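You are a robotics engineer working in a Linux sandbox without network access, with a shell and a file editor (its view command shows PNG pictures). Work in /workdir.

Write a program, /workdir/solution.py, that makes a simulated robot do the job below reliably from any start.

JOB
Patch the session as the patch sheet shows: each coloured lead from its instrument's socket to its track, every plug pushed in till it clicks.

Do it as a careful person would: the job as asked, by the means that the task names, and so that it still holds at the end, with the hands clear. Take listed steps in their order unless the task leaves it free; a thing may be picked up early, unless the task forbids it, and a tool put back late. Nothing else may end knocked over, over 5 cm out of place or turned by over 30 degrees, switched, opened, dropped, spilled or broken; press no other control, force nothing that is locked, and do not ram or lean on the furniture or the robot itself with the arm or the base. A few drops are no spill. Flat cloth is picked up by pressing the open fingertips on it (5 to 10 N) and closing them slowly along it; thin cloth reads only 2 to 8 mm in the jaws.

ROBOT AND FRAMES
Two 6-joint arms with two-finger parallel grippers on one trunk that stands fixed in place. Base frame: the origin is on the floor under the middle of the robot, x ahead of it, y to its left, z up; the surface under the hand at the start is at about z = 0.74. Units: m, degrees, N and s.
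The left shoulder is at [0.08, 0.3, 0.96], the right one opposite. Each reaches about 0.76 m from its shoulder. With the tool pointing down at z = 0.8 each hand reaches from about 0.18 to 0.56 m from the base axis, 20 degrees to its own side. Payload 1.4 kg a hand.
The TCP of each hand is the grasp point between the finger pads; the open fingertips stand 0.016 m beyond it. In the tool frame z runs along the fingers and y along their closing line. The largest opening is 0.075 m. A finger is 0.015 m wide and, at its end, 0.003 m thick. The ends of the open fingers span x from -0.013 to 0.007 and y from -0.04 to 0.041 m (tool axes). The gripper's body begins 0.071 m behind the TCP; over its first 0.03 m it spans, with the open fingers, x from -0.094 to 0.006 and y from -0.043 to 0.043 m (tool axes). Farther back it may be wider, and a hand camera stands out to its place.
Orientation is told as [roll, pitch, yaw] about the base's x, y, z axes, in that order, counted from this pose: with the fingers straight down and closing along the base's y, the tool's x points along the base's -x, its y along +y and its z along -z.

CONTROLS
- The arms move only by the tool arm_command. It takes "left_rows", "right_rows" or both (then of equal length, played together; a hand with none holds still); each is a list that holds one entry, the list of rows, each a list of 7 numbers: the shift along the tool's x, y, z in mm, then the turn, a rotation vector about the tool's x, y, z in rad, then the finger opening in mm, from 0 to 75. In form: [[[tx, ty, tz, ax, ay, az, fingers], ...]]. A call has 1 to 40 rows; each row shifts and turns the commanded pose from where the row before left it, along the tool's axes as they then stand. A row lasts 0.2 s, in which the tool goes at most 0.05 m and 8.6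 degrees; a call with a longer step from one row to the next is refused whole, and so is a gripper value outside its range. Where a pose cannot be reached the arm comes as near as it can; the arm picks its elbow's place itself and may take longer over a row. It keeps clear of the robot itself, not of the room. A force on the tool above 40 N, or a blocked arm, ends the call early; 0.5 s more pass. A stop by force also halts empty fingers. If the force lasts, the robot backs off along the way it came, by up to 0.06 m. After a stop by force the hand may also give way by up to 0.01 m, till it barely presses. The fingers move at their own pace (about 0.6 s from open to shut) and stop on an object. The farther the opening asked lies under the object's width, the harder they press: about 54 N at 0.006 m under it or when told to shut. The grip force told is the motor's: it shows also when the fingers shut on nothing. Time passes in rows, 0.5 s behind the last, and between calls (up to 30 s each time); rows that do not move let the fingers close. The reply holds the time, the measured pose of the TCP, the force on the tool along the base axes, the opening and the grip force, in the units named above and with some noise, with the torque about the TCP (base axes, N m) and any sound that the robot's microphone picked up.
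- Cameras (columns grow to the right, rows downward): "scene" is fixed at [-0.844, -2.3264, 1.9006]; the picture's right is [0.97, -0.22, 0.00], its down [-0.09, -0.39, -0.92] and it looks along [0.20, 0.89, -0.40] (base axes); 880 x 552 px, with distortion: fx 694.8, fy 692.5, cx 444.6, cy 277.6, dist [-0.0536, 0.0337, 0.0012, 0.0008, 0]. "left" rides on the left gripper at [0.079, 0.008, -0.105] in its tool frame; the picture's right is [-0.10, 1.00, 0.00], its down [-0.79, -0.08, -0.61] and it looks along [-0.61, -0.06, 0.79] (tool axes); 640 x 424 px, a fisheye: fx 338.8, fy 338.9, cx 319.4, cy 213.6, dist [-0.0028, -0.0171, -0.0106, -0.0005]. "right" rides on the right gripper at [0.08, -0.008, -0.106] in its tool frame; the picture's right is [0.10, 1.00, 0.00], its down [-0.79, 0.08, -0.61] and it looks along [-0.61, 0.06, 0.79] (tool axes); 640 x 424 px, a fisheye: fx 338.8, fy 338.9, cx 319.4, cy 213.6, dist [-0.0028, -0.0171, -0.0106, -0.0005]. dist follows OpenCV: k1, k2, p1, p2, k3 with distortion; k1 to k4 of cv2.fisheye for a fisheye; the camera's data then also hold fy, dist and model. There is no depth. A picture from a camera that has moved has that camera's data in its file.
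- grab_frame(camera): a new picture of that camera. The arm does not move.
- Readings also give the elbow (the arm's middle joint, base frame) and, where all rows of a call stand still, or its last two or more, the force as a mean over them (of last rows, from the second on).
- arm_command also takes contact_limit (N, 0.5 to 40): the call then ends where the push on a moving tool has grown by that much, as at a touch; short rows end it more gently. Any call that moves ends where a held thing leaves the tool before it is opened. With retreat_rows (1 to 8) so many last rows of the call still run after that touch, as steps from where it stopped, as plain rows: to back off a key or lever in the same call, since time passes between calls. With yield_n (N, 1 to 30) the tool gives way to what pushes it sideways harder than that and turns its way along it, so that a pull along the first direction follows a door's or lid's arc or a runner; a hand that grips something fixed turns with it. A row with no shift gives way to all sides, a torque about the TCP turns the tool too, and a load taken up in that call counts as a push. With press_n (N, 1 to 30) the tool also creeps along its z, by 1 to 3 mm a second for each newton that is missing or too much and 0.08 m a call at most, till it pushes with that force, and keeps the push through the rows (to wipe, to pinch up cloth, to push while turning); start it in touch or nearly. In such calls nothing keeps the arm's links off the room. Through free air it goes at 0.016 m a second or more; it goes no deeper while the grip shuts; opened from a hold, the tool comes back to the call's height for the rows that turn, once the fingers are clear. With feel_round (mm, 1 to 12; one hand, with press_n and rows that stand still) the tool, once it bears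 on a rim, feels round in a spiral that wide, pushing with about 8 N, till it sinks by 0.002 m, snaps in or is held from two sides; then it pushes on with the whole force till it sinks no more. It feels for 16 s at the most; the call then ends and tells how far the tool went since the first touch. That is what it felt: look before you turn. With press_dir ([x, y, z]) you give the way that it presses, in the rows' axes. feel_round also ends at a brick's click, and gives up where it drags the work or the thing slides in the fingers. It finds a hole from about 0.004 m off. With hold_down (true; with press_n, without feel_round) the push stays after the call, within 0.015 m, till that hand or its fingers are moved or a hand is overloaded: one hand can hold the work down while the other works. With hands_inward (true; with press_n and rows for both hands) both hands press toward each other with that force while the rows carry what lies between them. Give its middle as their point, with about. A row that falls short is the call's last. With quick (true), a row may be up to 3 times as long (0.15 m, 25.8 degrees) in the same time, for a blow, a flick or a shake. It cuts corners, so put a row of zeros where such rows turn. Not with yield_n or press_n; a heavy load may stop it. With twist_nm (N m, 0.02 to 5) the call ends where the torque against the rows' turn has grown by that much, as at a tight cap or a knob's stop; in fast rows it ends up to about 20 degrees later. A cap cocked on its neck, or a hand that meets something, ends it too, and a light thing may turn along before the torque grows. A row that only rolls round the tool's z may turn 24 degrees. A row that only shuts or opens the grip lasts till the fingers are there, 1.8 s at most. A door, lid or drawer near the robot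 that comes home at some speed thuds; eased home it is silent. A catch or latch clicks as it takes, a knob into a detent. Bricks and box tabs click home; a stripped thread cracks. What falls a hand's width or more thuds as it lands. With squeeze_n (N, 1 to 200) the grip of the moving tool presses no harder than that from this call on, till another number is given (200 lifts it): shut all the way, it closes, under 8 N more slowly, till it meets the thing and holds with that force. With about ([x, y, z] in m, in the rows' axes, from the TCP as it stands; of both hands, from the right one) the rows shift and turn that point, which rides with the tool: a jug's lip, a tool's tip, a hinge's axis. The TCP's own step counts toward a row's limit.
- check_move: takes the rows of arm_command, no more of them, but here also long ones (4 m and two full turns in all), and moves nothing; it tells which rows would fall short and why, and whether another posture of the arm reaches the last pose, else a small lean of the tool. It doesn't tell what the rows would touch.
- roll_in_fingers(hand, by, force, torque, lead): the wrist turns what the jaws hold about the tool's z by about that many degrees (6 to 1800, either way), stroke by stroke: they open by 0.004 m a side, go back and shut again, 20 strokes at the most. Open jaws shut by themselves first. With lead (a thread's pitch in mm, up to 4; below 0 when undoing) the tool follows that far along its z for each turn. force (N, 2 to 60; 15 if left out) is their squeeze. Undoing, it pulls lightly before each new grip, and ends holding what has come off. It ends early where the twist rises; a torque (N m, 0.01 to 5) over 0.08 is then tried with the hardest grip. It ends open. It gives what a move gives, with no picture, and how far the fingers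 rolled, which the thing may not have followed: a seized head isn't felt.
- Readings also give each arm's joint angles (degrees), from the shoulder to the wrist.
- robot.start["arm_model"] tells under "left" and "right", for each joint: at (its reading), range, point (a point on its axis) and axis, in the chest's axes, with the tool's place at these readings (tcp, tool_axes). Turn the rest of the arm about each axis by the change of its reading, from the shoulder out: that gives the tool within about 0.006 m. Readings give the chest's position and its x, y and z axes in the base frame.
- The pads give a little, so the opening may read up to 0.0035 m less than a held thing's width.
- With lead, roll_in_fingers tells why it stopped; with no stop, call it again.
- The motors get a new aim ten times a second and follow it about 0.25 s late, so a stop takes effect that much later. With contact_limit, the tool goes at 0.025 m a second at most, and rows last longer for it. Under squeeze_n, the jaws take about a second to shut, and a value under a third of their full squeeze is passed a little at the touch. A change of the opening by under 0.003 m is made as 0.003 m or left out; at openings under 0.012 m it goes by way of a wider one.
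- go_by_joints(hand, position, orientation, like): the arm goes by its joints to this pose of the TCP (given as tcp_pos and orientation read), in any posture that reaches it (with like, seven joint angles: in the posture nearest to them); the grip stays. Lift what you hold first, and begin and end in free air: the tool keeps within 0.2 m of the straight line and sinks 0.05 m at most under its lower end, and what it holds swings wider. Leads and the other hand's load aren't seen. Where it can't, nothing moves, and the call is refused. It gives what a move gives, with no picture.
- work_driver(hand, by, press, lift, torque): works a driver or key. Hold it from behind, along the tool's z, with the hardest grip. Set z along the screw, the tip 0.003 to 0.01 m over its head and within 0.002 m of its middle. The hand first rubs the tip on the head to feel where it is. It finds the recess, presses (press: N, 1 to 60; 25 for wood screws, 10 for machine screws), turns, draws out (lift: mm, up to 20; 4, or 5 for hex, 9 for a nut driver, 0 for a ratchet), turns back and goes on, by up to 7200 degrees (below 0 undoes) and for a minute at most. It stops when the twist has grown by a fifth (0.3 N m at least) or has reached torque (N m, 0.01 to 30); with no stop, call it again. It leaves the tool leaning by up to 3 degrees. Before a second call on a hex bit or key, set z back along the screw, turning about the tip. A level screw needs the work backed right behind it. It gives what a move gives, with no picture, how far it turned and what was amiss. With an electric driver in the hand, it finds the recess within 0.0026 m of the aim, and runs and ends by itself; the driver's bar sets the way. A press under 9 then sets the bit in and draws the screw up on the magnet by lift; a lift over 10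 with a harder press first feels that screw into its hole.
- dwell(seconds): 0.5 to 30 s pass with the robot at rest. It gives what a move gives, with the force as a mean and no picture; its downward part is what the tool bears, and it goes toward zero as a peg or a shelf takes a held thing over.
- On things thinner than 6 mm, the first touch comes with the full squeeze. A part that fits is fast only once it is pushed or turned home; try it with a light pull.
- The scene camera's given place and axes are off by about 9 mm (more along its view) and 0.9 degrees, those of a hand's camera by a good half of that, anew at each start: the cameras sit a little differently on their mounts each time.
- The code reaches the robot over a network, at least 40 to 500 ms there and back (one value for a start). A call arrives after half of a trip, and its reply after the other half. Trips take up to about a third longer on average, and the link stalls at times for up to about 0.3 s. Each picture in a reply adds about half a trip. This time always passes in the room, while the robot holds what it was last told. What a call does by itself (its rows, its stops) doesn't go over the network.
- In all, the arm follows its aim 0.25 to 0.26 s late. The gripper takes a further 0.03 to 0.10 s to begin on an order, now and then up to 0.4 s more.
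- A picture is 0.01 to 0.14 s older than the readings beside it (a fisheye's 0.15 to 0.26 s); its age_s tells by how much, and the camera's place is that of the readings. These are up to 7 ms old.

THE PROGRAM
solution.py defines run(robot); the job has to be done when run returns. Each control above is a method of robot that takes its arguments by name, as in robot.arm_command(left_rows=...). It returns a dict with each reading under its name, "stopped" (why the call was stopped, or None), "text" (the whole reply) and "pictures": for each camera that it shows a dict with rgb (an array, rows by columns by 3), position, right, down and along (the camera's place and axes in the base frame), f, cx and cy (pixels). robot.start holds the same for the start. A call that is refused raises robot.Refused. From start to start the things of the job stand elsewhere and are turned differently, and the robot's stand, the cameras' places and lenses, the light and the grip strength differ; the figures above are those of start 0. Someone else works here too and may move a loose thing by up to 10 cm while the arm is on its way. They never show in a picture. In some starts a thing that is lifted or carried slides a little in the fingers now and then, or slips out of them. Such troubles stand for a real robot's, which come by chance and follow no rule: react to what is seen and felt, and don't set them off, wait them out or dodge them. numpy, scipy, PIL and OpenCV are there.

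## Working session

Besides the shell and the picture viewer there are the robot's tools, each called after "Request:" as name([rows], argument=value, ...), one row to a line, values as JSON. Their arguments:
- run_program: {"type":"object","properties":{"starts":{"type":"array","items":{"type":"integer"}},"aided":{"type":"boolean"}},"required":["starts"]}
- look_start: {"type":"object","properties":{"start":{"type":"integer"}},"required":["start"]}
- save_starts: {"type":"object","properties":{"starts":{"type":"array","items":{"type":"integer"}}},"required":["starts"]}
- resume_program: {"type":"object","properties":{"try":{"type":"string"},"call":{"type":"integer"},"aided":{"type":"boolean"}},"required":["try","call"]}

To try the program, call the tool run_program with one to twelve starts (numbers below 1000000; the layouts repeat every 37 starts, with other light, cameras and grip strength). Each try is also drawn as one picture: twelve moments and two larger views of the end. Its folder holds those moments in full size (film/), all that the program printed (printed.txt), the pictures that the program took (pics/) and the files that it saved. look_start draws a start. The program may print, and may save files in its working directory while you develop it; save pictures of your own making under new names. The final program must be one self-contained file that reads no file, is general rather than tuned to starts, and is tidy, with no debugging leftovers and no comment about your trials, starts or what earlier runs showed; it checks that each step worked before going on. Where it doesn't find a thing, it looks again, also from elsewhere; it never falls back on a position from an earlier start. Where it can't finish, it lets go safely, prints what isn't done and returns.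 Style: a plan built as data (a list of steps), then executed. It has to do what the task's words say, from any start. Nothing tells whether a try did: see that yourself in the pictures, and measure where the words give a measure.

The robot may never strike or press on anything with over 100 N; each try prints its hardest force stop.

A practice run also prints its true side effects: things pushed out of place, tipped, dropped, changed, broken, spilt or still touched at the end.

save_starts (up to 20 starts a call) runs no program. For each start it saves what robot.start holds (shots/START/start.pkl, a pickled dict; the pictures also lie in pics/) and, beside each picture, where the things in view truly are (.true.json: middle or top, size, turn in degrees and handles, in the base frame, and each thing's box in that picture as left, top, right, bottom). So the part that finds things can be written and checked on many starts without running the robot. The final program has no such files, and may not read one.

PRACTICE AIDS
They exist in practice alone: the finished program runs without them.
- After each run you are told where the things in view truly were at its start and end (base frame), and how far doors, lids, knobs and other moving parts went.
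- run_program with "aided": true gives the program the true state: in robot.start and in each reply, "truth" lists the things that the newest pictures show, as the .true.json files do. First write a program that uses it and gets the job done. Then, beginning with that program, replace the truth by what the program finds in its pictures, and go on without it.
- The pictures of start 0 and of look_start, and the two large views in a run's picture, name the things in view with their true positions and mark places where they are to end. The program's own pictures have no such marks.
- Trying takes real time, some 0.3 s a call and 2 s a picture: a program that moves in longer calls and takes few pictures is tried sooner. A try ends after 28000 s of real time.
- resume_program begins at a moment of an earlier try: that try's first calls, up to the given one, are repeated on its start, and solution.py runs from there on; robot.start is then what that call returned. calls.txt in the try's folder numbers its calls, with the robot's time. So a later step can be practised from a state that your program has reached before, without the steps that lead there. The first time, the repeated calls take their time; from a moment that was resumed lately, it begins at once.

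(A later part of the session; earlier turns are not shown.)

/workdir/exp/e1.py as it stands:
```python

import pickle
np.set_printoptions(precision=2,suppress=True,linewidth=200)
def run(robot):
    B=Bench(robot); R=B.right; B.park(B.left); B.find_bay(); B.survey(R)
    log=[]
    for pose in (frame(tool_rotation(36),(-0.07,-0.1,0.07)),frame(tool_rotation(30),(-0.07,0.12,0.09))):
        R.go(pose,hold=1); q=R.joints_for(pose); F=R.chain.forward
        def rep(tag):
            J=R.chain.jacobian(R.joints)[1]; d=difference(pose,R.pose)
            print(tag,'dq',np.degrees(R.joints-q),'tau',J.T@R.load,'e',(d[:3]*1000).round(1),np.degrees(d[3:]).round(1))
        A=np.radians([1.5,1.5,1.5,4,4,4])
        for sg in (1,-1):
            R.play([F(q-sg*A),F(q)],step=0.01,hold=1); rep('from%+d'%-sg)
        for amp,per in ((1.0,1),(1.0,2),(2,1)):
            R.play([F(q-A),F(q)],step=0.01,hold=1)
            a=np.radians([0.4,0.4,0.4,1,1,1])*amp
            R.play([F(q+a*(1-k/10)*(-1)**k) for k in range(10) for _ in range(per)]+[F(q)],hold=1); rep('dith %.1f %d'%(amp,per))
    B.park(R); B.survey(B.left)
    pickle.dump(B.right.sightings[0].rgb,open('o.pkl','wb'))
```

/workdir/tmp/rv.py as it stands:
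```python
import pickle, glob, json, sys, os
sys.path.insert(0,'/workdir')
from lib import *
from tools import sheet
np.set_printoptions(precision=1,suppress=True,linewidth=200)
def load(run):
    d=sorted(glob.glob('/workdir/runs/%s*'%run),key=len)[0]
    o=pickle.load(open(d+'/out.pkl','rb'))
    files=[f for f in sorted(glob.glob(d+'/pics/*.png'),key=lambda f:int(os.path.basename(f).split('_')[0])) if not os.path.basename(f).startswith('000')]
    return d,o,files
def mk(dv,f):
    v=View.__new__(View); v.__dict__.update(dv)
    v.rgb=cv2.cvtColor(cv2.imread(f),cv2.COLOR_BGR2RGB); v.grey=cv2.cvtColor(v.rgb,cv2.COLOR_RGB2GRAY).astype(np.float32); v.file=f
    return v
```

```bash
cd /workdir && cat src/10_view.py src/20_panel.py src/25_plugs.py src/30_chain.py src/35_shape.py
```

```text
# ---------------------------------------------------------------- pictures

class View:
    """A fisheye picture with the pose of its camera."""

    def __init__(self, picture):
        self.rgb = np.ascontiguousarray(picture["rgb"], np.uint8)
        self.focal = np.array([picture["f"], picture["fy"]])
        self.centre = np.array([picture["cx"], picture["cy"]])
        self.dist = np.array(picture["dist"], float)
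        axes = nearest_rotation(np.array([picture["right"], picture["down"], picture["along"]]).T)
        self.read = frame(axes, picture["position"])
        self.pose = self.read
        self.grey = cv2.cvtColor(self.rgb, cv2.COLOR_RGB2GRAY).astype(np.float32)
        self.bay, self.sees_bay = None, False

    def stretch(self, angle):
        a, k = angle * angle, self.dist
        return 1 + a * (k[0] + a * (k[1] + a * (k[2] + a * k[3])))

    def pixels(self, local):
        radius = np.hypot(local[..., 0], local[..., 1]) + 1e-12
        angle = np.minimum(np.arctan2(radius, local[..., 2]), 1.45)
        return local[..., :2] * (angle * self.stretch(angle) / radius)[..., None] * self.focal + self.centre

    def project(self, points):
        return self.pixels(apply(inv(self.pose), points))

    def rays(self, pixels):
        """Unit rays in the camera's own axes."""
        flat = (np.asarray(pixels, float) - self.centre) / self.focal
        radius = norm(flat, axis=-1) + 1e-12
        angle = radius
        for _ in range(8):
            angle = radius / self.stretch(angle)
        return np.concatenate([flat * (np.sin(angle) / radius)[..., None], np.cos(angle)[..., None]], -1)

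    def inside(self, pixels, margin=3):
        height, width = self.grey.shape
        return ((pixels[..., 0] > margin) & (pixels[..., 0] < width - 1 - margin)
                & (pixels[..., 1] > margin) & (pixels[..., 1] < height - 1 - margin)
                & (norm((pixels - self.centre) / self.focal, axis=-1) < 1.0))


def sample(image, pixels):
    grid = np.asarray(pixels, np.float32)
    flat = grid if grid.ndim == 3 else grid.reshape(1, -1, 2)
    values = cv2.remap(image, flat[..., 0], flat[..., 1], cv2.INTER_LINEAR, borderMode=cv2.BORDER_REPLICATE)
    return values.reshape(grid.shape[:-1] + image.shape[2:])


def standard(image):
    return (image - image.mean()) / (image.std() + 1e-6)


def peak(score):
    """Height of a score map's maximum and its place (column, row) from the map's middle."""
    _, best, _, (u, v) = cv2.minMaxLoc(score)
    if not (0 < u < score.shape[1] - 1 and 0 < v < score.shape[0] - 1):
        return -1.0, np.zeros(2)
    fine = [0.5 * (a - c) / min(a - 2 * b + c, -1e-9) for a, b, c in (score[v, u - 1:u + 2], score[v - 1:v + 2, u])]
    return best, np.array([u, v]) + fine - (np.array(score.shape[::-1]) - 1) / 2


def local_maxima(score, floor, size):
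    rows, columns = np.nonzero((score >= cv2.dilate(score, np.ones((size, size), np.uint8))) & (score > floor))
    order = np.argsort(-score[rows, columns])
    return rows[order], columns[order]


# ---------------------------------------------------------------- the bay's front panel

def ring_pattern(step, half):
    radius = np.hypot(*np.meshgrid(*[np.arange(-half, half + 1) * step] * 2))
    pattern = np.where(radius < 0.00385, -0.3, np.where(radius < 0.008, 1.0, 0.0)).astype(np.float32)
    return cv2.GaussianBlur(pattern, (0, 0), max(0.0006 / step, 0.7))


class Panel:
    """Finds the bay in a picture by its socket rings and, once learnt, by its lettering."""

    STEP, HALF = 0.0005, 18

    def __init__(self):
        self.marks = [(socket, ring_pattern(self.STEP, self.HALF)) for socket in SOCKETS]

    def patch(self, view, to_camera, middle, wide, high=None):
        """The panel round a place as seen from the front, and whether the place is in the picture."""
        y, z = np.meshgrid(*[-np.arange(-half, half + 1) * self.STEP for half in (wide, high or wide)])
        pixels = view.pixels(apply(to_camera, middle + np.stack([0 * y, y, z], -1)))
        return sample(view.grey, pixels), view.inside(pixels[high or wide, wide], 8)

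    def usual_look(self, views, place, wide, high=None):
        """What most of the surveyed pictures show at a place, or None."""
        cuts = [self.patch(view, inv(view.surveyed), place, wide, high) for view in views]
        cuts = [standard(cut) for cut, seen in cuts if seen]
        usual = np.median(cuts, 0) if len(cuts) >= 3 else None
        alike = [cut for cut in cuts if usual is not None and (cut * usual).mean() > 0.85 * usual.std()]
        return np.mean(alike, 0).astype(np.float32) if len(alike) >= 2 else None

    def learn(self, views):
        """Adds the labels and the numbers as marks, for they stay in sight when the sockets are full."""
        places = [s + (0, side, LABEL_OFFSET) for s in UPPER for side in (-0.011, 0.011)]
        places += [s - (0, 0, LABEL_OFFSET) for s in LOWER] + [LOWER[0] + (0, 0.033, -LABEL_OFFSET)]
        looks = [(place, self.usual_look(views, place, self.HALF)) for place in places]
        self.marks += [(place, look) for place, look in looks if look is not None]

    def matches(self, view, to_camera, reach):
        points, pixels = [], []
        for middle, pattern in self.marks:
            cut, seen = self.patch(view, to_camera, middle, self.HALF + int(reach / self.STEP))
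            if seen:
                best, (u, v) = peak(cv2.matchTemplate(cut, pattern, cv2.TM_CCOEFF_NORMED))
                if best > 0.8:
                    points.append(middle)
                    pixels.append(view.pixels(apply(to_camera, middle - np.array([0, u, v]) * self.STEP)))
        return np.array(points), np.array(pixels)

    @staticmethod
    def solve(view, bay, points, pixels, firmness, blur):
        """The bay's pose that fits the marks; firmness holds it level, as the guess has it."""
        to_camera = inv(view.pose)

        def misfit(six):
            seen = view.pixels(apply(to_camera @ bay @ twist(six), points))
            return np.r_[(seen - pixels).ravel() / blur, six[:3] / 0.05, six[3:] * (firmness, firmness, 10)]

        fit = least_squares(misfit, np.zeros(6), loss="cauchy", x_scale=0.01)
        errors = norm(fit.fun[:-6].reshape(-1, 2), axis=1) * blur
        return bay @ twist(fit.x), errors

    def track(self, view, bay, reach=0.008, firmness=100):
        """The bay's pose near a guess, or None."""
        guess = bay
        for search, blurs in ((reach, (3.0, 0.7)), (0.002, (0.3,))):
            points, pixels = self.matches(view, inv(view.pose) @ bay, search)
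            if len(points) < 5:
                return None
            for blur in blurs:
                bay, errors = self.solve(view, bay if blur < 0.5 else guess, points, pixels, firmness, blur)
        good = points[errors < 0.8]
        lettered = len(self.marks) == len(SOCKETS) or (norm(good[:, None] - SOCKETS, axis=2).min(1) > 0.01).sum() >= 2
        view.marks = len(good)  # dbg
        return bay if len(good) >= 6 and np.ptp(good[:, 1]) > 0.1 and lettered else None

    def regain(self, view, bay):
        """The pose of a bay that has been pushed away from a known one, or None."""
        steps = np.arange(-0.12, 0.121, 0.02)
        guesses = [bay @ placed(x, y, 0, yaw) for x in steps for y in steps for yaw in (0, -9, 9, -18, 18)]
        guesses.sort(key=lambda guess: -len(self.matches(view, inv(view.pose) @ guess, 0.012)[0]))
        options = [found for found in (self.track(view, guess, 0.012) for guess in guesses[:12]) if found is not None]
        return max(options, key=lambda b: len(self.matches(view, inv(view.pose) @ b, 0.002)[0]), default=None)

    def survey(self, view, bay):
        """Gives a view its camera's pose as the bay shows it, and the weights that tell how sure that is."""
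        view.surveyed = inv(bay) @ view.pose
        points, _ = self.matches(view, inv(view.surveyed), 0.002)
        seen = [view.pixels(apply(inv(displaced(view.surveyed, six)), points)).ravel()
                for six in np.vstack([np.zeros(6), np.eye(6) * 1e-5])]
        slopes = (np.array(seen[1:]) - seen[0]) / 1e-5 / 0.2
        doubt = inv(slopes @ slopes.T + np.eye(6)) + np.diag([0.0004] * 3 + [0.002] * 3) ** 2
        view.trust = np.linalg.cholesky(inv(doubt)).T

    def search(self, view):
        """The bay's pose with no guess at it, or None."""
        y, z = np.meshgrid(view.pose[1, 3] + np.arange(0.7, -0.7, -0.001), np.arange(0.95, 0.65, -0.001))
        planes = []
        for distance in view.pose[0, 3] + 0.12 * 1.1 ** np.arange(16):
            pixels = view.project(np.stack([0 * y + distance, y, z], -1))
            score = cv2.matchTemplate(sample(view.grey, pixels), ring_pattern(0.001, 10), cv2.TM_CCOEFF_NORMED)
            score[~view.inside(pixels)[10:-10, 10:-10]] = 0
            rows, columns = (index[:40] for index in local_maxima(score, 0.55, 11))
            at = rows + 10, columns + 10
            planes.append((score[rows, columns][:14].sum(), distance, np.c_[y[at], z[at]], pixels[at]))
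        for _, distance, spots, pixels in sorted(planes, key=lambda plane: -plane[0])[:3]:
            pairs = self.lattice(spots)
            if len(pairs) < 9:
                continue
            sockets, found = np.array(pairs).T
            guess = shift(distance, *(spots[found] - SOCKETS[sockets, 1:]).mean(0))
            for blur in (30.0, 2.0):
                guess, _ = self.solve(view, guess, SOCKETS[sockets], pixels[found], 1, blur)
            options = [self.track(view, guess @ shift(y=0.05 * k), 0.005, 1) for k in (-2, -1, 0, 1, 2)]
            options = [(len(self.matches(view, inv(view.pose) @ b, 0.002)[0]), b) for b in options if b is not None]
            options.sort(key=lambda option: -option[0])
            if options and options[0][0] >= 13 and (len(options) == 1 or options[1][0] < options[0][0]):
                return options[0][1]
        return None

    @staticmethod
    def lattice(spots):
        """The largest set of (socket, spot) pairs that lie as the two rows of sockets do."""
        model, best = SOCKETS[:, 1:], []
        for first in spots[:25]:
            for second in spots:
                along = second - first
                if not (-0.066 < along[0] < -0.036 and abs(along[1]) < 0.012):
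                    continue
                size = norm(along) / 0.05
                axes = np.array([-along, [along[1], -along[0]]]) / 0.05
                for anchor in (1, 3, 5, 9, 11, 13):
                    expected = first + (model - model[anchor]) @ axes
                    for _ in range(3):
                        gaps = norm(expected[:, None] - spots, axis=2)
                        near = np.nonzero(gaps.min(1) < 0.009 * size)[0]
                        if len(near) < 5 or min((near < 8).sum(), (near >= 8).sum()) < 2:
                            break
                        mapping = cv2.findHomography(model[near], spots[gaps.argmin(1)[near]])[0]
                        if mapping is None:
                            break
                        expected = cv2.perspectiveTransform(model[None], mapping)[0]
                    else:
                        if len(near) > len(best):
                            best = list(zip(near, gaps.argmin(1)[near]))
        return best



# ---------------------------------------------------------------- plugs
# A plug's pose has its origin in the middle of the barrel and its x toward the tip.

BARREL_RADIUS, RIM_RADIUS, BARREL_HALF, TIP, TAIL, SHAFT = 0.0067, 0.0071, 0.013, 0.047, 0.023, 0.029
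# Against the mat's colour: the lowest and highest hue, and the usual strength.
TINTS = {"red": (-20, 14, 0.9), "orange": (15, 39, 0.7), "yellow": (41, 76, 0.75), "green": (120, 162, 0.63),
         "blue": (205, 241, 0.78), "purple": (242, 280, 0.67), "white": (180, 255, 0.17)}


def ramp(value, low, high):
    return np.clip((value - low) / (high - low), 0, 1)


def tint(rgb, mat):
    """Hue, colour strength and lightness against the mat's colour."""
    red, green, blue = np.moveaxis((rgb + np.float32(8)) / (np.float32(mat) + 8), -1, 0)
    light = (red + green + blue) / 3
    a, b = (2 * red - green - blue) / 2.45, (green - blue) / 1.414
    return np.degrees(np.arctan2(b, a)), np.hypot(a, b) / light, light


def likeness(rgb, mat, colour):
    """How much each pixel has of a lead's colour; about 1 on the lead itself."""
    hue, strength, light = tint(cv2.GaussianBlur(rgb.astype(np.float32), (0, 0), 0.6), mat)
    low, high, usual = TINTS[colour]
    suits = ramp((high - low) / 2 - np.abs(wrapped(hue - (low + high) / 2)), -4, 4)
    if colour == "white":
        around = cv2.medianBlur(np.uint8(np.clip(light * 120, 1, 255)), 91) / np.float32(120)
        suits = suits * ramp(strength, 0.42, 0.3) * ramp(light / around, 0.7, 1.05)
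    return (suits * np.minimum(strength / usual, 1.2) * ramp(light, 0.03, 0.12)).astype(np.float32)


def directions(yaw, pitch):
    return np.stack([np.cos(yaw) * np.cos(pitch), np.sin(yaw) * np.cos(pitch), -np.sin(pitch)], -1)


def outline_score(view, image, places, axes, margin):
    """For each plug (place, axis): colour just inside its outline less colour just outside it."""
    sight = places - view.pose[:3, 3]
    side = np.cross(axes, sight)
    side /= norm(side, axis=1)[:, None]
    over = np.cross(axes, side) * np.where((sight * axes).sum(1) > 0, 1, -1)[:, None]
    sight /= norm(sight, axis=1)[:, None]
    lengthwise = np.cross(sight, side)
    r, h = BARREL_RADIUS, BARREL_HALF
    # Each point: along the axis, sideways, over; then its outward direction: sideways, lengthwise.
    edge = [(t, s * r, 0, s, 0) for t in np.linspace(-h + 0.002, h - 0.002, 6) for s in (1, -1)]
    edge += [(t, s * w, 0, s, 0) for t, w in ((-0.019, 0.0034), (-0.023, 0.0026)) for s in (1, -1)]
    edge += [(h, r * math.sin(a), r * math.cos(a), 0, 1) for a in (-0.8, -0.5, -0.2, 0.2, 0.5, 0.8)]
    edge += [(-h, r * math.sin(a), -r * math.cos(a), 0.5 * a, -0.9) for a in (-1.0, 1.0)]
    edge = np.array(edge)
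    points = places[:, None] + np.einsum("kj,njd->nkd", edge[:, :3], np.stack([axes, side, over], 1))
    outward = np.einsum("kj,njd->nkd", edge[:, 3:], np.stack([side, lengthwise], 1)) * margin
    pixels = view.project(np.concatenate([points - outward, points + outward], 1))
    values = sample(image, pixels) * view.inside(pixels)
    inner, outer = np.split(values, 2, axis=1)
    return (inner - outer).mean(1) * view.inside(pixels).all(1)


def fit_plug(sights, guess, spread):
    """The (x, y, z, yaw, pitch) near a guess whose outline suits the pictures best, and how well."""
    random = np.random.default_rng(0)
    middle, shape = np.array(guess, float), np.diag(spread)
    for margin in (0.002, 0.002, 0.0015, 0.0015, 0.0012, 0.001, 0.001, 0.001, 0.001):
        tries = middle + random.standard_normal((300, 5)) @ shape
        axes = directions(tries[:, 3], tries[:, 4])
        scores = np.mean([outline_score(v, image, tries[:, :3], axes, margin) for v, image in sights], 0)
        drift = (((tries - guess) / np.maximum(spread, 1e-9)) ** 2).sum(1)
        best = np.argsort(0.003 * drift - scores)[:30]
        shape = np.linalg.qr((tries[best] - middle) / math.sqrt(len(best)), mode="r")
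        middle = tries[best].mean(0)
    return middle, scores[best].mean()


def plug_pose(fit):
    return frame(turn([0, 0, fit[3]]) @ turn([0, fit[4], 0]), fit[:3])


def distinct(plugs):
    """The plugs without those that only repeat an earlier one."""
    return [plug for k, plug in enumerate(plugs) if all(norm(plug[:3, 3] - other[:3, 3]) > 0.014 for other in plugs[:k])]


def locate_plug(close, above, plug, margin):
    """A plug's pose from two sights, or None; it is taken to lie on the mat unless that fits worse by the margin."""
    place, yaw = plug[:3, 3], math.radians(heading(plug))
    flat, score = fit_plug([close, above], [*place, yaw, 0], [0.004, 0.004, 0.001, 0.1, 0])
    ray = above[0].pose[:3, 3] - place
    starts = [(-0.008, 0), *itertools.product((0.004, 0.014, 0.026, 0.04, 0.06), (-0.25, 0.25))]
    free, best = max((fit_plug([close, above], [*(place + ray * up / ray[2]), yaw, pitch], [0.005] * 3 + [0.15, 0.2])
                      for up, pitch in starts), key=lambda fit: fit[1])
    print("  examine", round(score, 2), (flat[:3] - place) * 1000, "free", round(best, 2), (free[:3] - place) * 1000, np.degrees(free[3:]))  # dbg
    if max(score, best) < 0.33:
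        return None
    if best > score + margin and (abs(free[4]) > 0.18 or abs(free[2] - place[2]) > 0.0045):
        return plug_pose(free)
    return plug_pose(fit_plug([close], [*flat[:2], place[2], *flat[3:]], [0.003, 0.003, 0, 0.07, 0])[0])


def slide_of(view, plug):
    """How far a held plug has slid, in its own axes, as the rim of its rear end shows; zero if it has not."""
    lab = cv2.cvtColor(cv2.GaussianBlur(view.rgb / np.float32(255), (0, 0), 0.7), cv2.COLOR_RGB2Lab)
    angles, rear = np.radians(np.arange(0, 360, 7.5)), np.array([-BARREL_HALF, 0, 0])
    rim = np.c_[0 * angles, np.cos(angles), np.sin(angles)]
    sight = rear - apply(inv(plug), view.pose[:3, 3])
    ahead, aside, up = (a.reshape(-1, 1) for a in np.meshgrid(*[np.linspace(-most, most, count) for most, count in
                                                                ((0.015, 11), (0.0008, 5), (0.008, 41))]))
    away, across = ahead * sight / sight[0], aside * (0, 1, 0) + up * (0, 0, 1)
    slides = away + across
    inner, outer = (sample(lab, view.project(apply(plug, slides[:, None] + rear + rim * radius)))
                    for radius in (RIM_RADIUS - 0.0004, RIM_RADIUS + 0.0004))
    scores = np.sqrt(norm(inner - outer, axis=2)).mean(1)
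    unmoved = (np.abs(ahead[:, 0]) < 0.007) & (np.abs(up[:, 0]) < 0.001)
    print("  slide", slides[scores.argmax()] * 1000, round(float(scores.max()), 2), round(float(scores[unmoved].max()), 2))  # dbg
    if scores.max() < 1.08 * scores[unmoved].max():
        return np.zeros(3)
    return (0.7 * away + across)[scores > 0.96 * scores.max()].mean(0) * (1, 0, 1)


def behind_bay(view, places):
    """Whether the bay hides these places from the camera, or stands on them."""
    eye, ends = apply(inv(view.bay), view.pose[:3, 3]), apply(inv(view.bay), places)
    path = eye + (ends[:, None] - eye) * np.linspace(0, 1, 40)[:, None]
    return ((path[..., 0] > -0.004) & (np.abs(path[..., 1]) < BAY_HALF_WIDTH + 0.003)).any(1)


def lying_plugs(view, image, height=BARREL_RADIUS):
    """The plugs of one colour that lie in a picture, as (score, pose), the likeliest first."""
    thickness = cv2.distanceTransform(np.uint8(image > 0.5), cv2.DIST_L2, 5)
    rows, columns = local_maxima(cv2.GaussianBlur(thickness, (0, 0), 1.5), 2.0, 9)
    rays = view.rays(np.c_[columns, rows]) @ view.pose[:3, :3].T
    ranges = (height - view.pose[2, 3]) / np.minimum(rays[:, 2], -1e-3)
    radii = thickness[rows, columns] * ranges / view.focal[0]
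    places = view.pose[:3, 3] + rays * ranges[:, None]
    places = places[(ranges < 0.45) & (radii > 0.004) & (radii < 0.012) & ~behind_bay(view, places)]
    yaw, slide = (a.ravel() for a in np.meshgrid(np.radians(np.arange(0, 360, 10)), np.linspace(-0.012, 0.012, 7)))
    axes, found = directions(yaw, 0 * yaw), []
    for place in places[:30]:
        tries = place + axes * slide[:, None]
        scores = outline_score(view, image, tries, axes, 0.002)
        for sense in (1, -1):
            best = np.argmax(scores * (sense * np.cos(yaw - yaw[scores.argmax()]) > 0))
            if scores[best] > 0.25:
                fit, score = fit_plug([(view, image)], [*tries[best], yaw[best], 0], [0.003, 0.003, 0, 0.15, 0])
                found.append((score, plug_pose(fit)))
    plugs = []
    for score, pose in sorted(found, key=lambda item: -item[0]):
        whole = view.inside(view.project(apply(pose, [[0.028, 0, 0], [-0.028, 0, 0]]))).all()
        if score > 0.35 and whole and all(norm(pose[:3, 3] - other[:3, 3]) > 0.012 for _, other in plugs):
            plugs.append((score, pose))
    return plugs

# ---------------------------------------------------------------- the arms

class Chain:
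    """An arm's six joints."""

    JOINTS = [0, 1, 3, 4, 5, 6]

    def __init__(self, model, chest):
        self.home = np.radians(np.array(model["at"])[self.JOINTS])
        self.limits = np.radians(np.array(model["range"])[self.JOINTS])
        self.points = np.array(model["point"])[self.JOINTS] + chest
        self.axes = np.array(model["axis"])[self.JOINTS]
        self.axes /= norm(self.axes, axis=1)[:, None]
        self.tool = frame(nearest_rotation(np.array(model["tool_axes"]).T), np.array(model["tcp"]) + chest)

    def unfold(self, joints):
        """The tool's pose, and each joint's axis and place."""
        rotation, position, axes, points = np.eye(3), np.zeros(3), np.empty((6, 3)), np.empty((6, 3))
        for i, change in enumerate(joints - self.home):
            axes[i], points[i] = rotation @ self.axes[i], rotation @ self.points[i] + position
            rotation = rotation @ turn(self.axes[i] * change)
            position = points[i] - rotation @ self.points[i]
        return frame(rotation, position) @ self.tool, axes, points

    def forward(self, joints):
        return self.unfold(joints)[0]

    def jacobian(self, joints):
        pose, axes, points = self.unfold(joints)
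        return pose, np.vstack([np.cross(axes, pose[:3, 3] - points).T, axes.T])

    def guess(self, pose):
        """Joint angles near those for a pose, with the elbow up."""
        x, y, _ = apply(pose, (-0.044, 0, -0.17)) - self.points[0]
        swing = math.atan2(y, x)
        axes = turn([0, 0, -swing]) @ pose[:3, :3]
        lean = math.atan2(axes[0, 2], -axes[2, 2])
        aside, roll = math.asin(np.clip(axes[1, 2], -1, 1)), math.atan2(-axes[1, 0], axes[1, 1])
        senses = np.sign(self.axes[[0, 4, 5], [2, 0, 2]])
        return np.array([senses[0] * swing, 0.2, 1.55, 1.4 - lean, math.pi / 2 + senses[1] * aside, senses[2] * roll])

    def solve(self, pose, joints):
        """Joint angles for a pose, starting from the given ones; None where there are none."""
        for _ in range(30):
            reached, jacobian = self.jacobian(joints)
            error = difference(reached, pose)
            if np.abs(error).max() < 1e-5:
                return joints
            step = np.linalg.solve(jacobian.T @ jacobian + 1e-5 * np.eye(6), jacobian.T @ error)
            joints = joints + step * min(1.0, 0.5 / np.abs(step).max())
        return None

    def slack(self, joints):
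        """Degrees to the nearest joint limit, or to a stretched elbow."""
        if joints is None:
            return -180.0
        low = self.limits[:, 0] + np.radians([0, 0, 20, 0, 0, 0])
        return math.degrees(min((joints - low).min(), (self.limits[:, 1] - joints).min()))



# ---------------------------------------------------------------- room for the hand

# Balls (x, y, z, radius) in the tool's frame that take in the hand, its camera and the wrist.
HAND_BALLS = np.array([(-0.003, 0, 0.005, 0.014), (-0.012, 0, -0.018, 0.024), (-0.024, 0, -0.045, 0.036),
                       *[(x, y, -0.075, 0.03) for x in (-0.015, -0.045, -0.075) for y in (-0.018, 0.018)],
                       (-0.044, 0, -0.12, 0.035), (-0.044, 0, -0.165, 0.035), (-0.10, 0, -0.166, 0.04),
                       (-0.044, 0, -0.235, 0.045), (0.035, 0, -0.12, 0.02), (0.085, 0, -0.11, 0.02)])
FINGERTIP = np.array([0.003, 0, 0.0145])


@functools.lru_cache(maxsize=None)
def hand_points(opening):
    """Points on the fingers, open by so many millimetres, and on the camera, in the tool's frame."""
    points = list(itertools.product((70, 98), (-22, 22), (-122, -96)))
    for z in range(16, -80, -5):
        front = np.interp(-z, (-16, 36, 45, 52), (-13, -53, -72, -95))
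        thickness = np.interp(-z, (-16, 0, 10, 30, 45, 55), (3, 4, 6.5, 13, 20, 24))
        for x in np.linspace(front, 7, int((7 - front) / 5) + 2):
            points += [(x, side * (opening / 2 + out), z) for side in (1, -1) for out in (0, thickness)]
    return np.array(points) / 1000


def gap_to_bay(points, bay):
    half = np.array([BAY_DEPTH / 2, BAY_HALF_WIDTH, BAY_HEIGHT / 2])
    beyond = np.abs(apply(inv(bay), points) - half * (1, 0, 1)) - half
    return norm(np.maximum(beyond, 0), axis=1) + np.minimum(beyond.max(1), 0)


def gap_to_plug(points, plug):
    x, y, z = apply(inv(plug), points).T
    parts = ((-0.018, 0.018, BARREL_RADIUS), (-TAIL, TIP, 0.0032))
    return np.min([np.hypot(np.maximum(np.hypot(y, z) - radius, 0), x - np.clip(x, rear, front))
                   for rear, front, radius in parts], 0)


def gap_between(balls, others):
    return (norm(balls[:, None, :3] - others[:, :3], axis=2) - balls[:, 3:] - others[:, 3]).min()


def grip_on(lean, backward=False, roll=0.0, behind=0.0):
    """The pose of a lying plug in the frame of a tool that has it by the barrel, or so far behind, tips on the mat."""
    cosine, sine = math.cos(math.radians(lean)), math.sin(math.radians(lean))
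    height = max(0.0132 * cosine + 0.0055 * sine, 0.016 * cosine + 0.002 * sine) - BARREL_RADIUS + 0.00022 * abs(roll)
    tool = frame(tool_rotation(lean, 180 * backward), ((0.003 if backward else -0.009) - behind, 0, height))
    return inv(frame(euler(roll, 0, 0)) @ tool)


def room_at(y, spans):
    """How far a place along the bay is from the nearest of some (low, high) stretches."""
    return min((max(low - y, y - high) for low, high in spans), default=1.0)


def free_lane(y, spans, sides=(1, -1)):
    """The place beside y where a second plug is best laid, or None where there is no room."""
    lanes = [y + side * away for side in sides for away in (0.045, 0.055, 0.065, 0.075)]
    lanes = [lane for lane in lanes if abs(lane) < 0.23 and room_at(lane, spans) > 0.028]
    return max(lanes, key=lambda lane: min(room_at(lane, spans), 0.045) - 0.3 * abs(lane - y), default=None)
```

```bash
cd /workdir && diff src_v22/40_hand.py src/40_hand.py; cat dev.py; cat tmp/g2.py; cat tmp/g1.py; cat tmp/sum.sh tmp/lg.sh tmp/ed.py
```

```text
86c86
<         view.mat = self.mat
---
>         view.side, view.mat = self.side, self.mat
144,145c144,145
<     def clears(self, route):
<         """Whether the robot would go a route without meeting itself."""
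---
>     def clears(self, route, other, other_route):
>         """Whether the arm would get along a route, and keep clear of the other arm while that goes along its own."""
147c147
<             return "short by" not in self.robot.check_move(**self.rows(route))["text"]
---
>             verdict = self.robot.check_move(**self.rows(route), **other.rows(other_route))["text"]
149a150
>         return f"{self.side} hand would fall short" not in verdict and "other arm" not in verdict
169c170
<                 self.aim = self.joints
---
>                 self.recall_aim()
172a174,181
>     def recall_aim(self):
>         """Works out the joints' aims from where they stand and how hard they pull, if the noted ones are well off."""
>         aim = self.joints - self.chain.jacobian(self.joints)[1].T @ self.load / self.STIFFNESS
>         change = difference(self.chain.forward(self.aim), self.chain.forward(aim))
>         if norm(change[:3]) > 0.006 or norm(change[3:]) > 0.025:
>             print("    resync", self.side, change[:3] * 1000, np.degrees(change[3:]))  # dbg
>             self.aim = aim
> 
208c217
<         """Goes to a pose by a way that lies above the bay and the leads."""
---
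>         """Goes to a pose by a way that lies above the bay and the leads; only up there do the fingers move."""
209a219,220
>         if opening not in (None, self.opening) and self.pose[2, 3] < height - 0.02:
>             self.go(over[0], hold=0)
223,225c234
<             if norm(self.miss()[:3]) > 0.012:
<                 print("    resync", self.side, self.miss() * 1000)  # dbg
<                 self.aim = self.joints
---
>             self.recall_aim()
266,270c275,282
<     def creep(self, pose):
<         """Comes very slowly to a near pose where the hand may touch something."""
<         joints = self.route([pose], 1.0)[-1]
<         self.must(self.tremble([*np.linspace(self.aim, joints, 11), joints, joints], 0.9, 12), hold=1)
<         print("    creep", self.miss()[:3] * 1000, self.load[:3].round())  # dbg
---
>     def lower(self, pose, height):
>         """Comes down on a pose bit by bit from some height above it, but only till the hand bears on something."""
>         for up in np.linspace(height, 0, int(height / 0.0016) + 2):
>             joints = self.route([shift(z=up) @ pose], 1.0)[-1]
>             self.must(self.tremble([*np.linspace(self.aim, joints, 6), joints, joints], 0.9, 7), hold=1)
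>             print("    lower", round(up * 1000, 1), self.miss()[:3] * 1000, self.load[:3].round())  # dbg
>             if self.load[2] > 7:
>                 return

import pickle, sys
np.set_printoptions(precision=1,suppress=True,linewidth=200)
VIEWS=[]
class Spy:
    def __init__(s,robot): s.r=robot; s.start=robot.start; s.Refused=robot.Refused; s.n=0; s.pics=0; Spy.me=s; s.t=0
    def __getattr__(s,k):
        f=getattr(s.r,k)
        def g(**kw):
            out=f(**kw); s.n+=1; s.t=out.get('time_s',s.t)
            if k=='grab_frame': s.pics+=1
            if k=='check_move': print('    CM',out['text'][:300].replace('\n',' | '))
            if k!='check_move':
                x=[p for l in out['text'].split('\n') if not l.startswith(('left_','right_','chest','time_s','taken','head pan')) and 'joints allow' not in l for p in [l]]
                x=[l for l in x if not l.startswith(('stops so far','heard: snap'))]
                if x: print('    !!',' | '.join(x)[:260])
            return out
        return g
_look=Hand.look
def look(self):
    v=_look(self); v.n=Spy.me.n; v.side=self.side; v.width=self.width; v.mount=self.mount
    f=sys._getframe(1); names=[]
    while f and len(names)<4: names.append(f.f_code.co_name); f=f.f_back
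    v.tag='<'.join(n for n in names if n!='picture')
    v.held=getattr(getattr(Patcher,'me',None),'held',None) if getattr(getattr(Patcher,'me',None),'carrier',None) is self else None
    v.seated=dict(Patcher.me.bench.seated)
    VIEWS.append(v); return v
Hand.look=look
_init=Patcher.__init__
def init(self,bench): _init(self,bench); Patcher.me=self
Patcher.__init__=init
def fmt(p): return (round(p[0,3]*1000),round(p[1,3]*1000),round(heading(p)))
def dump(bench):
    print('END calls',Spy.me.n,'pics',Spy.me.pics,'bay',fmt(bench.bay),'seated',len(bench.seated))
    pickle.dump(dict(views=[{k:x for k,x in v.__dict__.items() if k not in('rgb','grey')} for v in VIEWS],marks=bench.panel.marks),open('out.pkl','wb'))
_out=open('log.txt','w'); _print=print
def print(*a):
    _print('[%d]'%Spy.me.n,*a,file=_out,flush=True)
_clears=Hand.clears
def clears(self,*a):
    ok=_clears(self,*a)
    if not ok: print('    check_move says no')
    return ok
Hand.clears=clears
STEPS=14
class Enough(BaseException): pass
_do=Patcher.let_go
def let_go(self):
    Spy.troubles=getattr(Spy,'troubles',0)+1
    _do(self)
    if Spy.troubles>MAXT or Spy.me.t>2700: raise Enough()
Patcher.let_go=let_go
MAXT=16
_run=run
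def run(robot):
    try: _run(robot)
    except Enough: print('ENOUGH')
exec(open('tmp/rv.py').read())
import lib
lib.print=lambda *a:None
TRUE={'red':(0,1),'orange':(1,0),'yellow':(3,2),'green':(4,5),'blue':(5,3),'purple':(6,7),'white':(7,6)}
names=list(TRUE)
D=pickle.load(open('tmp/sheets.pkl','rb'))
def V(d):
    v=View.__new__(View); v.__dict__.update(d); return v
np.set_printoptions(precision=2)
res={}
for run,(cal,sv) in D.items():
    if not sv: continue
    labels=bay_labels(Panel(),[V(d) for d in cal])
    R=[]
    for d in sv:
        sw=[]
        oc=Sheet.colour
        def colour(self,strip):
            m=self.PITCH//2
            swatch=strip[m-5:m+5,self.PITCH-10:self.PITCH+10].reshape(-1,3)
            hue,strength,light=tint(swatch,np.percentile(strip[:,2*self.PITCH:6*self.PITCH],75,axis=(0,1)))
            return (oc(self,strip),float(np.angle(np.exp(1j*np.radians(hue)).mean(),deg=True)),float(np.median(strength)),float(np.percentile(light,10)))
        Sheet.colour=colour
        rows=Sheet(V(d),np.eye(4)).rows()
        Sheet.colour=oc
        for c,word,digit in rows:
            scores=np.array([resemblance(word if k<8 else digit,l) for k,l in enumerate(labels)],float)
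            R.append((d['n'],c,scores))
    res[run]=R
    # by the word
    line=[]
    for name,(u,l) in TRUE.items():
        rs=[r for r in R if r[2][:8].argmax()==u and r[2][:8].max()>0.7]
        if not rs: line.append(name[0]+' none'); continue
        S=np.array([r[2][8:] for r in rs]); m=S[:,l]-np.delete(S,l,1).max(1)
        line.append('%s n%d m%.2f/%.2f'%(name[0],len(rs),m.min(),np.median(m)))
    print(run,' | '.join(line))
pickle.dump(res,open('tmp/sheetres.pkl','wb'))
for name,(u,l) in TRUE.items():
    X=np.array([r[1][1:] for R in res.values() for r in R if r[2][:8].argmax()==u and r[2][:8].max()>0.7])
    print(name,len(X),'hue',np.percentile(X[:,0],[0,2,50,98,100]),'str',np.percentile(X[:,1],[0,2,50,98,100]),'light',np.percentile(X[:,2],[0,2,50]))
exec(open('tmp/rv.py').read())
import lib, builtins
lib.print=lambda *a:None
TRUE={'red':(0,1),'orange':(1,0),'yellow':(3,2),'green':(4,5),'blue':(5,3),'purple':(6,7),'white':(7,6)}
names=list(TRUE)
out={}
seen=set()
for d in sorted(glob.glob('runs/02[0-5]_*'),reverse=True):
    run=d[5:]; st=run.split('start')[1]
    if not os.path.exists(d+'/out.pkl'): continue
    _,o,files=load(run)
    sv=[mk(dv,f) for dv,f in zip(o['views'],files) if dv['tag'].startswith('sheet_views')]
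    if st in seen and len(sv)<6: continue
    seen.add(st)
    cal=[mk(dv,f) for dv,f in zip(o['views'],files) if 'surveyed' in dv]
    out[run]=(cal,sv)
    print(run,len(cal),len(sv),end='; ')
pickle.dump({k:([v.__dict__ for v in a],[v.__dict__ for v in b]) for k,(a,b) in out.items()},open('tmp/sheets.pkl','wb'))
#!/bin/bash
# troubles of a run
grep -E "^\[[0-9]+\] (\w+ plug into [a-z ]+[0-9]:|Not done|Giving|END|inspect)|!!|rearrange|resync" $1/log.txt | grep -v "head pan" | sed 's/plug into //; s/instrument socket /U/; s/track /L/; s/(the readings are from.*//; s/the force on the tool passed its limit/force/' | cut -c1-${2:-130}
#!/bin/bash
awk -v a=$2 -v b=$3 '{n=substr($1,2)+0} n>=a && n<=b' /workdir/runs/$1/log.txt | grep -v " CM \|head pan" | sed 's/(the readings are from.*//; s/  */ /g' | cut -c1-${4:-130}
def sub(p,a,b,n=1):
    p='/workdir/src/'+p; s=open(p).read(); assert s.count(a)>=1,(p,a[:60]); open(p,'w').write(s.replace(a,b))
```

```bash
cd /workdir && tmp/lg.sh 025_start44 195 300 170 | grep -v resync | head -120
```

```text
[201] found blue 1 [(-60, 66, 64)] [0.67]
[201] blue plug into instrument socket 6 right 40 0 -0.017 opening 34 lane None (-60, 66, 64)
[203] examine 0.41 [-1.7 0.3 2.1] free 0.46 [-2.4 0.1 4.2] [56.8 13. ]
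[204] settle right [ 0.7 -0.3 1.7] [-0.1 -0.1 -0.3]
[205] lower 4.2 [-0.4 -0.6 0.8] [-1. -0. 0.]
[206] lower 2.8 [-1.1 -0.7 0.6] [-0. -0. -0.]
[207] lower 1.4 [-0.8 -1.2 1.1] [ 0. 1. -0.]
[208] lower 0.0 [ 0.6 -0.5 2.1] [-1. -0. 0.]
[209] shut 0.014 3.9 [-1. -0. 1.] 513.5
[210] shut 0.0133 49.5 [-1. -1. 1.] 514.7
[210] picked 0.0133 [0.3 0.2 1.4]
[212] bay True [ 1.5 -0.8 -0.1] [-0.1 0.1 -0.1] 28
[212] slide [-6. 0.6 7.4] 3.44 1.93
[212] blue plug into instrument socket 6: the plug has slid in the fingers
[214] lower 7.0 [-3.3 -0.7 -3.4] [-1. -0. 1.]
[215] lower 5.6 [-3.6 -1.4 -2.9] [ 1. 0. -1.]
[216] lower 4.2 [-4.1 -0.5 -2.3] [-0. 1. 1.]
[217] lower 2.8 [-4.9 -1.7 -1.8] [ 0. 1. -1.]
[218] lower 1.4 [-4.8 -0.3 -3.1] [ 1. -0. -0.]
[219] lower 0.0 [-4.1 -1.7 -1.7] [-0. 0. 0.]
[226] depth_in blue 5 True 0.05 26.8
[228] depth_in blue 5 True 0.02 25.5
[230] found blue 1 [(-54, 59, 39)] [0.62]
[230] blue plug into instrument socket 6 right 40 0 -0.017 opening 34 lane None (-54, 59, 39)
[232] examine 0.38 [-4.4 1.4 3. ] free 0.5 [-4.9 0.5 7.7] [32.6 20.6]
[233] settle right [-10.2 7.6 1.2] [ 1. 1.1 -0.1]
[234] settle right [-1.1 0.9 -1.3] [-0.1 -0. 0.2]
[235] lower 4.2 [-0.4 0.1 0.6] [-0. -1. 0.]
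[236] lower 2.8 [-1.2 0.8 1. ] [-0. 0. 2.]
[237] lower 1.4 [-0.5 1.7 0.7] [ 0. -0. -1.]
[238] lower 0.0 [-1. 0.3 1.3] [0. 0. 0.]
[239] shut 0.0135 8.4 [ 0. -0. 0.] 582.3
[240] shut 0.0127 45.6 [0. 1. 0.] 583.5
[240] picked 0.0127 [-0.1 -0.5 0.8]
[242] lower 7.0 [-1.2 -0.2 -0.9] [ 0. 0. -1.]
[243] lower 5.6 [-1. 0.1 -0.6] [-1. 0. -1.]
[244] lower 4.2 [-1.8 0.4 0.7] [-0. 0. -1.]
[245] lower 2.8 [-1.8 1. -0. ] [-0. -1. -0.]
[246] lower 1.4 [-2.4 0.2 -0.6] [ 0. -0. 0.]
[247] lower 0.0 [-1.5 0.7 -0.1] [ 0. -1. 0.]
[252] found blue 1 [(-53, 61, 43)] [0.64]
[252] blue plug into instrument socket 6 right 40 0 -0.017 opening 34 lane None (-53, 61, 43)
[254] examine 0.5 [-2.5 0.1 3.2] free 0.59 [-2.7 -0.2 3.4] [39.7 7.1]
[255] settle right [-1.4 -0.2 -0.2] [-0.1 -0.3 0.2]
[256] lower 4.2 [-1.1 0.7 -0.2] [ 0. -0. -0.]
[257] lower 2.8 [-2.1 0.5 0.9] [ 1. 0. -0.]
[258] lower 1.4 [0.1 0.7 0.5] [-1. -2. 5.]
[259] lower 0.0 [0.4 1.2 1.5] [-2. -2. 4.]
[260] shut 0.0138 10.9 [-4. -2. 6.] 635.0
[261] shut 0.0133 50.0 [-5. -2. 6.] 636.2
[261] picked 0.0133 [ 1.4 -3. -0.4]
[263] bay True [ 1.4 -0.4 -0.5] [-0.1 0.1 -0.1] 31
[263] slide [-6. 0.6 4.2] 3.58 2.42
[263] blue plug into instrument socket 6: the plug has slid in the fingers
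[265] lower 7.0 [-6.1 -3.7 -3.1] [-0. 0. -1.]
[266] lower 5.6 [-6.3 -3.7 -3.7] [-1. -0. -0.]
[267] lower 4.2 [-7.4 -3.5 -3.5] [ 0. -0. 1.]
[268] lower 2.8 [-7. -3.2 -3.8] [ 0. 0. -0.]
[269] lower 1.4 [-6. -2.2 -3.8] [-0. -1. 0.]
[270] lower 0.0 [-6.7 -2.9 -3.3] [-0. 0. 3.]
[277] depth_in blue 5 True 0.05 26.4
[279] depth_in blue 5 True 0.02 26.7
[281] found blue 1 [(-55, 55, 28)] [0.63]
[281] blue plug into instrument socket 6 right 40 0 -0.017 opening 34 lane None (-55, 55, 28)
[283] examine 0.44 [-3.4 1.3 3. ] free 0.51 [-4.3 1. 5.6] [25. 13.2]
[284] settle right [-9.5 16.9 8.5] [2.1 0.9 0.2]
[284] blue plug into instrument socket 6: something holds the right hand back
[289] depth_in blue 5 True 0.02 25.7
[291] depth_in blue 5 True 0.02 26.2
[293] found blue 1 [(-54, 56, 30)] [0.65]
[293] blue plug into instrument socket 6 right 40 0 -0.017 opening 34 lane None (-54, 56, 30)
[295] examine 0.51 [-3. 0.1 3.8] free 0.57 [-2.9 0.1 4.1] [27.5 11.1]
[296] settle right [-3.6 -4. -2.4] [-0.2 0.4 -0.2]
[297] settle right [1. 1.8 0.1] [-0.1 0.2 -0.2]
[298] lower 4.2 [0.4 1.9 0.2] [-0. 0. 2.]
[299] lower 2.8 [ 0.7 1.7 -0.3] [-0. 0. 1.]
[300] lower 1.4 [1.1 2.9 0.8] [-1. -0. 1.]
```

```bash
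cd /workdir && cat tmp/d8.py tmp/e3.py tmp/e1.py; python3 tmp/d8.py 025_start44:201,203,212,232,254,263; grep -E "examine|slide|picked|rearr|: " runs/025_start44/log.txt | grep -v CM | awk '{n=substr($1,2)+0} n>=300 && n<=520' | cut -c1-130
```

```text
exec(open('tmp/rv.py').read())
ims=[];lab=[]
for a in sys.argv[1:]:
    run,ns=a.split(':'); ns=[int(n) for n in ns.split(',')]
    d,o,files=load(run)
    for dv,f in zip(o['views'],files):
        if dv['n'] in ns:
            im=cv2.imread(f); ims.append(np.uint8(255*(im/255.)**0.8));lab.append('%s %d %s'%(run[4:],dv['n'],dv['tag']))
sheet(ims,'tmp/o.png',cols=2 if len(ims)<5 else 3,labels=lab,rot=True,scale=1 if len(ims)<5 else 0.75)
exec(open('tmp/rv.py').read())
import re
ims=[];lab=[]
for a in sys.argv[1:]:
    run,ns=a.split(':'); ns=[int(n) for n in ns.split(',')]
    d,o,files=load(run); log=open(d+'/log.txt').read().split('\n')
    for i,(dv,f) in enumerate(zip(o['views'],files)):
        if dv['n'] not in ns: continue
        l=[l for l in log if re.match(r'\[(\d+)\] \w+ plug into.*\(-?\d',l) and int(l[1:l.index(']')])<dv['n']][-1]
        col=l.split()[1]; x,y,h=map(int,re.search(r'\((-?\d+), (-?\d+), (-?\d+)\)',l).groups())
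        for v in (mk(dv,f),mk(o['views'][i-1],files[i-1])):
            img=likeness(v.rgb,v.mat,col)
            fit,sc=fit_plug([(v,img)],[x/1e3,y/1e3,0.0067,np.radians(h),0],[0.004,0.004,0,0.1,0]); P=plug_pose(fit)
            c=v.project(apply(P,(0.008,0,0))); R=50 if v.n in ns else 38; S=140/R
            M=np.array([[-S,0,S*(c[0]+R)],[0,-S,S*(c[1]+R)]])
            im=cv2.warpAffine(cv2.cvtColor(v.rgb,cv2.COLOR_RGB2BGR),M,(280,280),flags=cv2.INTER_CUBIC)
            a=np.radians(np.arange(0,360,30))
            for x_,r,cc in((-0.013,0.0071,(0,255,255)),(0.013,0.0067,(255,0,255)),(0.047,0.001,(0,0,255))):
                for p in v.project(apply(P,np.c_[0*a+x_,r*np.cos(a),r*np.sin(a)])):
                    q=M@np.r_[p,1]; cv2.circle(im,(int(q[0]),int(q[1])),1,cc,-1)
            ims.append(im);lab.append('%s %d %.2f %d,%d'%(run[9:],v.n,sc,fit[0]*1e3,fit[1]*1e3))
sheet(ims,'tmp/o.png',cols=6,labels=lab,rot=False,scale=1)
exec(open('tmp/rv.py').read())
ims=[];lab=[]
for a in sys.argv[1:]:
    run,ns=a.split(':'); ns=[int(n) for n in ns.split(',')] if ns else None
    d,o,files=load(run); last=-99
    for dv,f in zip(o['views'],files):
        if dv.get('held') is None or 'mouth_seen' not in dv['tag']: continue
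        if (ns is None and dv['n']>last+9) or (ns and dv['n'] in ns):
            last=dv['n']
            v=mk(dv,f); P=v.tool@v.held
            c=v.project(apply(P,(0,0,0.002))); S=3; R=40
            M=np.array([[-S,0,S*(c[0]+R)],[0,-S,S*(c[1]+R)]])
            im=cv2.warpAffine(cv2.cvtColor(v.rgb,cv2.COLOR_RGB2BGR),M,(2*R*S,2*R*S),flags=cv2.INTER_CUBIC)
            im=np.uint8(255*(im/255.)**0.7)
            a=np.radians(np.arange(0,360,30))
            for x,r,col in((-0.013,0.0071,(0,255,255)),(0.013,0.0067,(255,0,255)),(0.047,0.001,(0,0,255))):
                for p in v.project(apply(P,np.c_[0*a+x,r*np.cos(a),r*np.sin(a)])):
                    q=M@np.r_[p,1]; cv2.circle(im,(int(q[0]),int(q[1])),1,col,-1)
            ims.append(im);lab.append('%s %d'%(run[9:],dv['n']))
sheet(ims,'tmp/o.png',cols=7,labels=lab,rot=False,scale=1)
[303]   picked 0.0133 [ 2.6 -1.6 -0.6]
[305]   slide [-6.   0.6  5.5] 3.65 2.12
[305] blue plug into instrument socket 6: the plug has slid in the fingers
[325]   examine 0.52 [-2.5  0.5  2.8] free 0.6 [-2.6  0.3  3.9] [22.6 12.3]
[332]   picked 0.0133 [-1.1 -1.6 -1.6]
[346]   examine 0.51 [-2.8  0.4  2.7] free 0.57 [-3.2  0.2  3.8] [28.8  9.4]
[354]   picked 0.0133 [ 2.  -0.4 -0.2]
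[356]   slide [-6.   0.6  5. ] 3.57 2.17
[356] blue plug into instrument socket 6: the plug has slid in the fingers
[376]   examine 0.57 [-1.9  0.3  1.7] free 0.62 [-2.2  0.1  2.3] [19.8  5. ]
[383]   picked 0.0133 [1.3 0.4 0.2]
[385]   slide [-3.   0.7  4.5] 3.57 2.16
[385] blue plug into instrument socket 6: the plug has slid in the fingers
[405]   examine 0.44 [-2.8  1.4  2.3] free 0.51 [-3.6  0.9  4.7] [19.2 12.9]
[414]   picked 0.0133 [ 3.7 -0.3 -2. ]
[416]   slide [-3.   0.3  4.9] 3.65 2.14
[416] blue plug into instrument socket 6: the plug has slid in the fingers
[436]   examine 0.52 [-2.3  0.8  2.3] free 0.56 [-3.3  0.5  3.4] [19.2  5.1]
[442]   picked 0.0133 [ 4.  -1.  -1.5]
[444]   slide [-6.   0.2  5.5] 3.48 2.05
[444] blue plug into instrument socket 6: the plug has slid in the fingers
[464]   examine 0.55 [-2.   0.4  2.2] free 0.6 [-2.3  0.3  2.6] [20.2  5.7]
[471]   picked 0.013 [ 3.1 -0.8 -1.6]
[473]   slide [-3.   0.3  4.5] 3.55 2.18
[473] blue plug into instrument socket 6: the plug has slid in the fingers
[493]   examine 0.55 [-1.9  0.4  2.1] free 0.6 [-2.   0.3  2.4] [20.6  5.4]
[500]   picked 0.013 [ 2.5 -2.4 -0.8]
[502]   slide [-3.   0.3  4.5] 3.58 2.24
[502] blue plug into instrument socket 6: the plug has slid in the fingers
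[518]   examine 0.61 [-0.6 -0.2 -0.1] free 0.64 [-0.2 -0.2 -0.6] [-0.1 -4.2]
[519] yellow plug into track 3: something holds the right hand back
```

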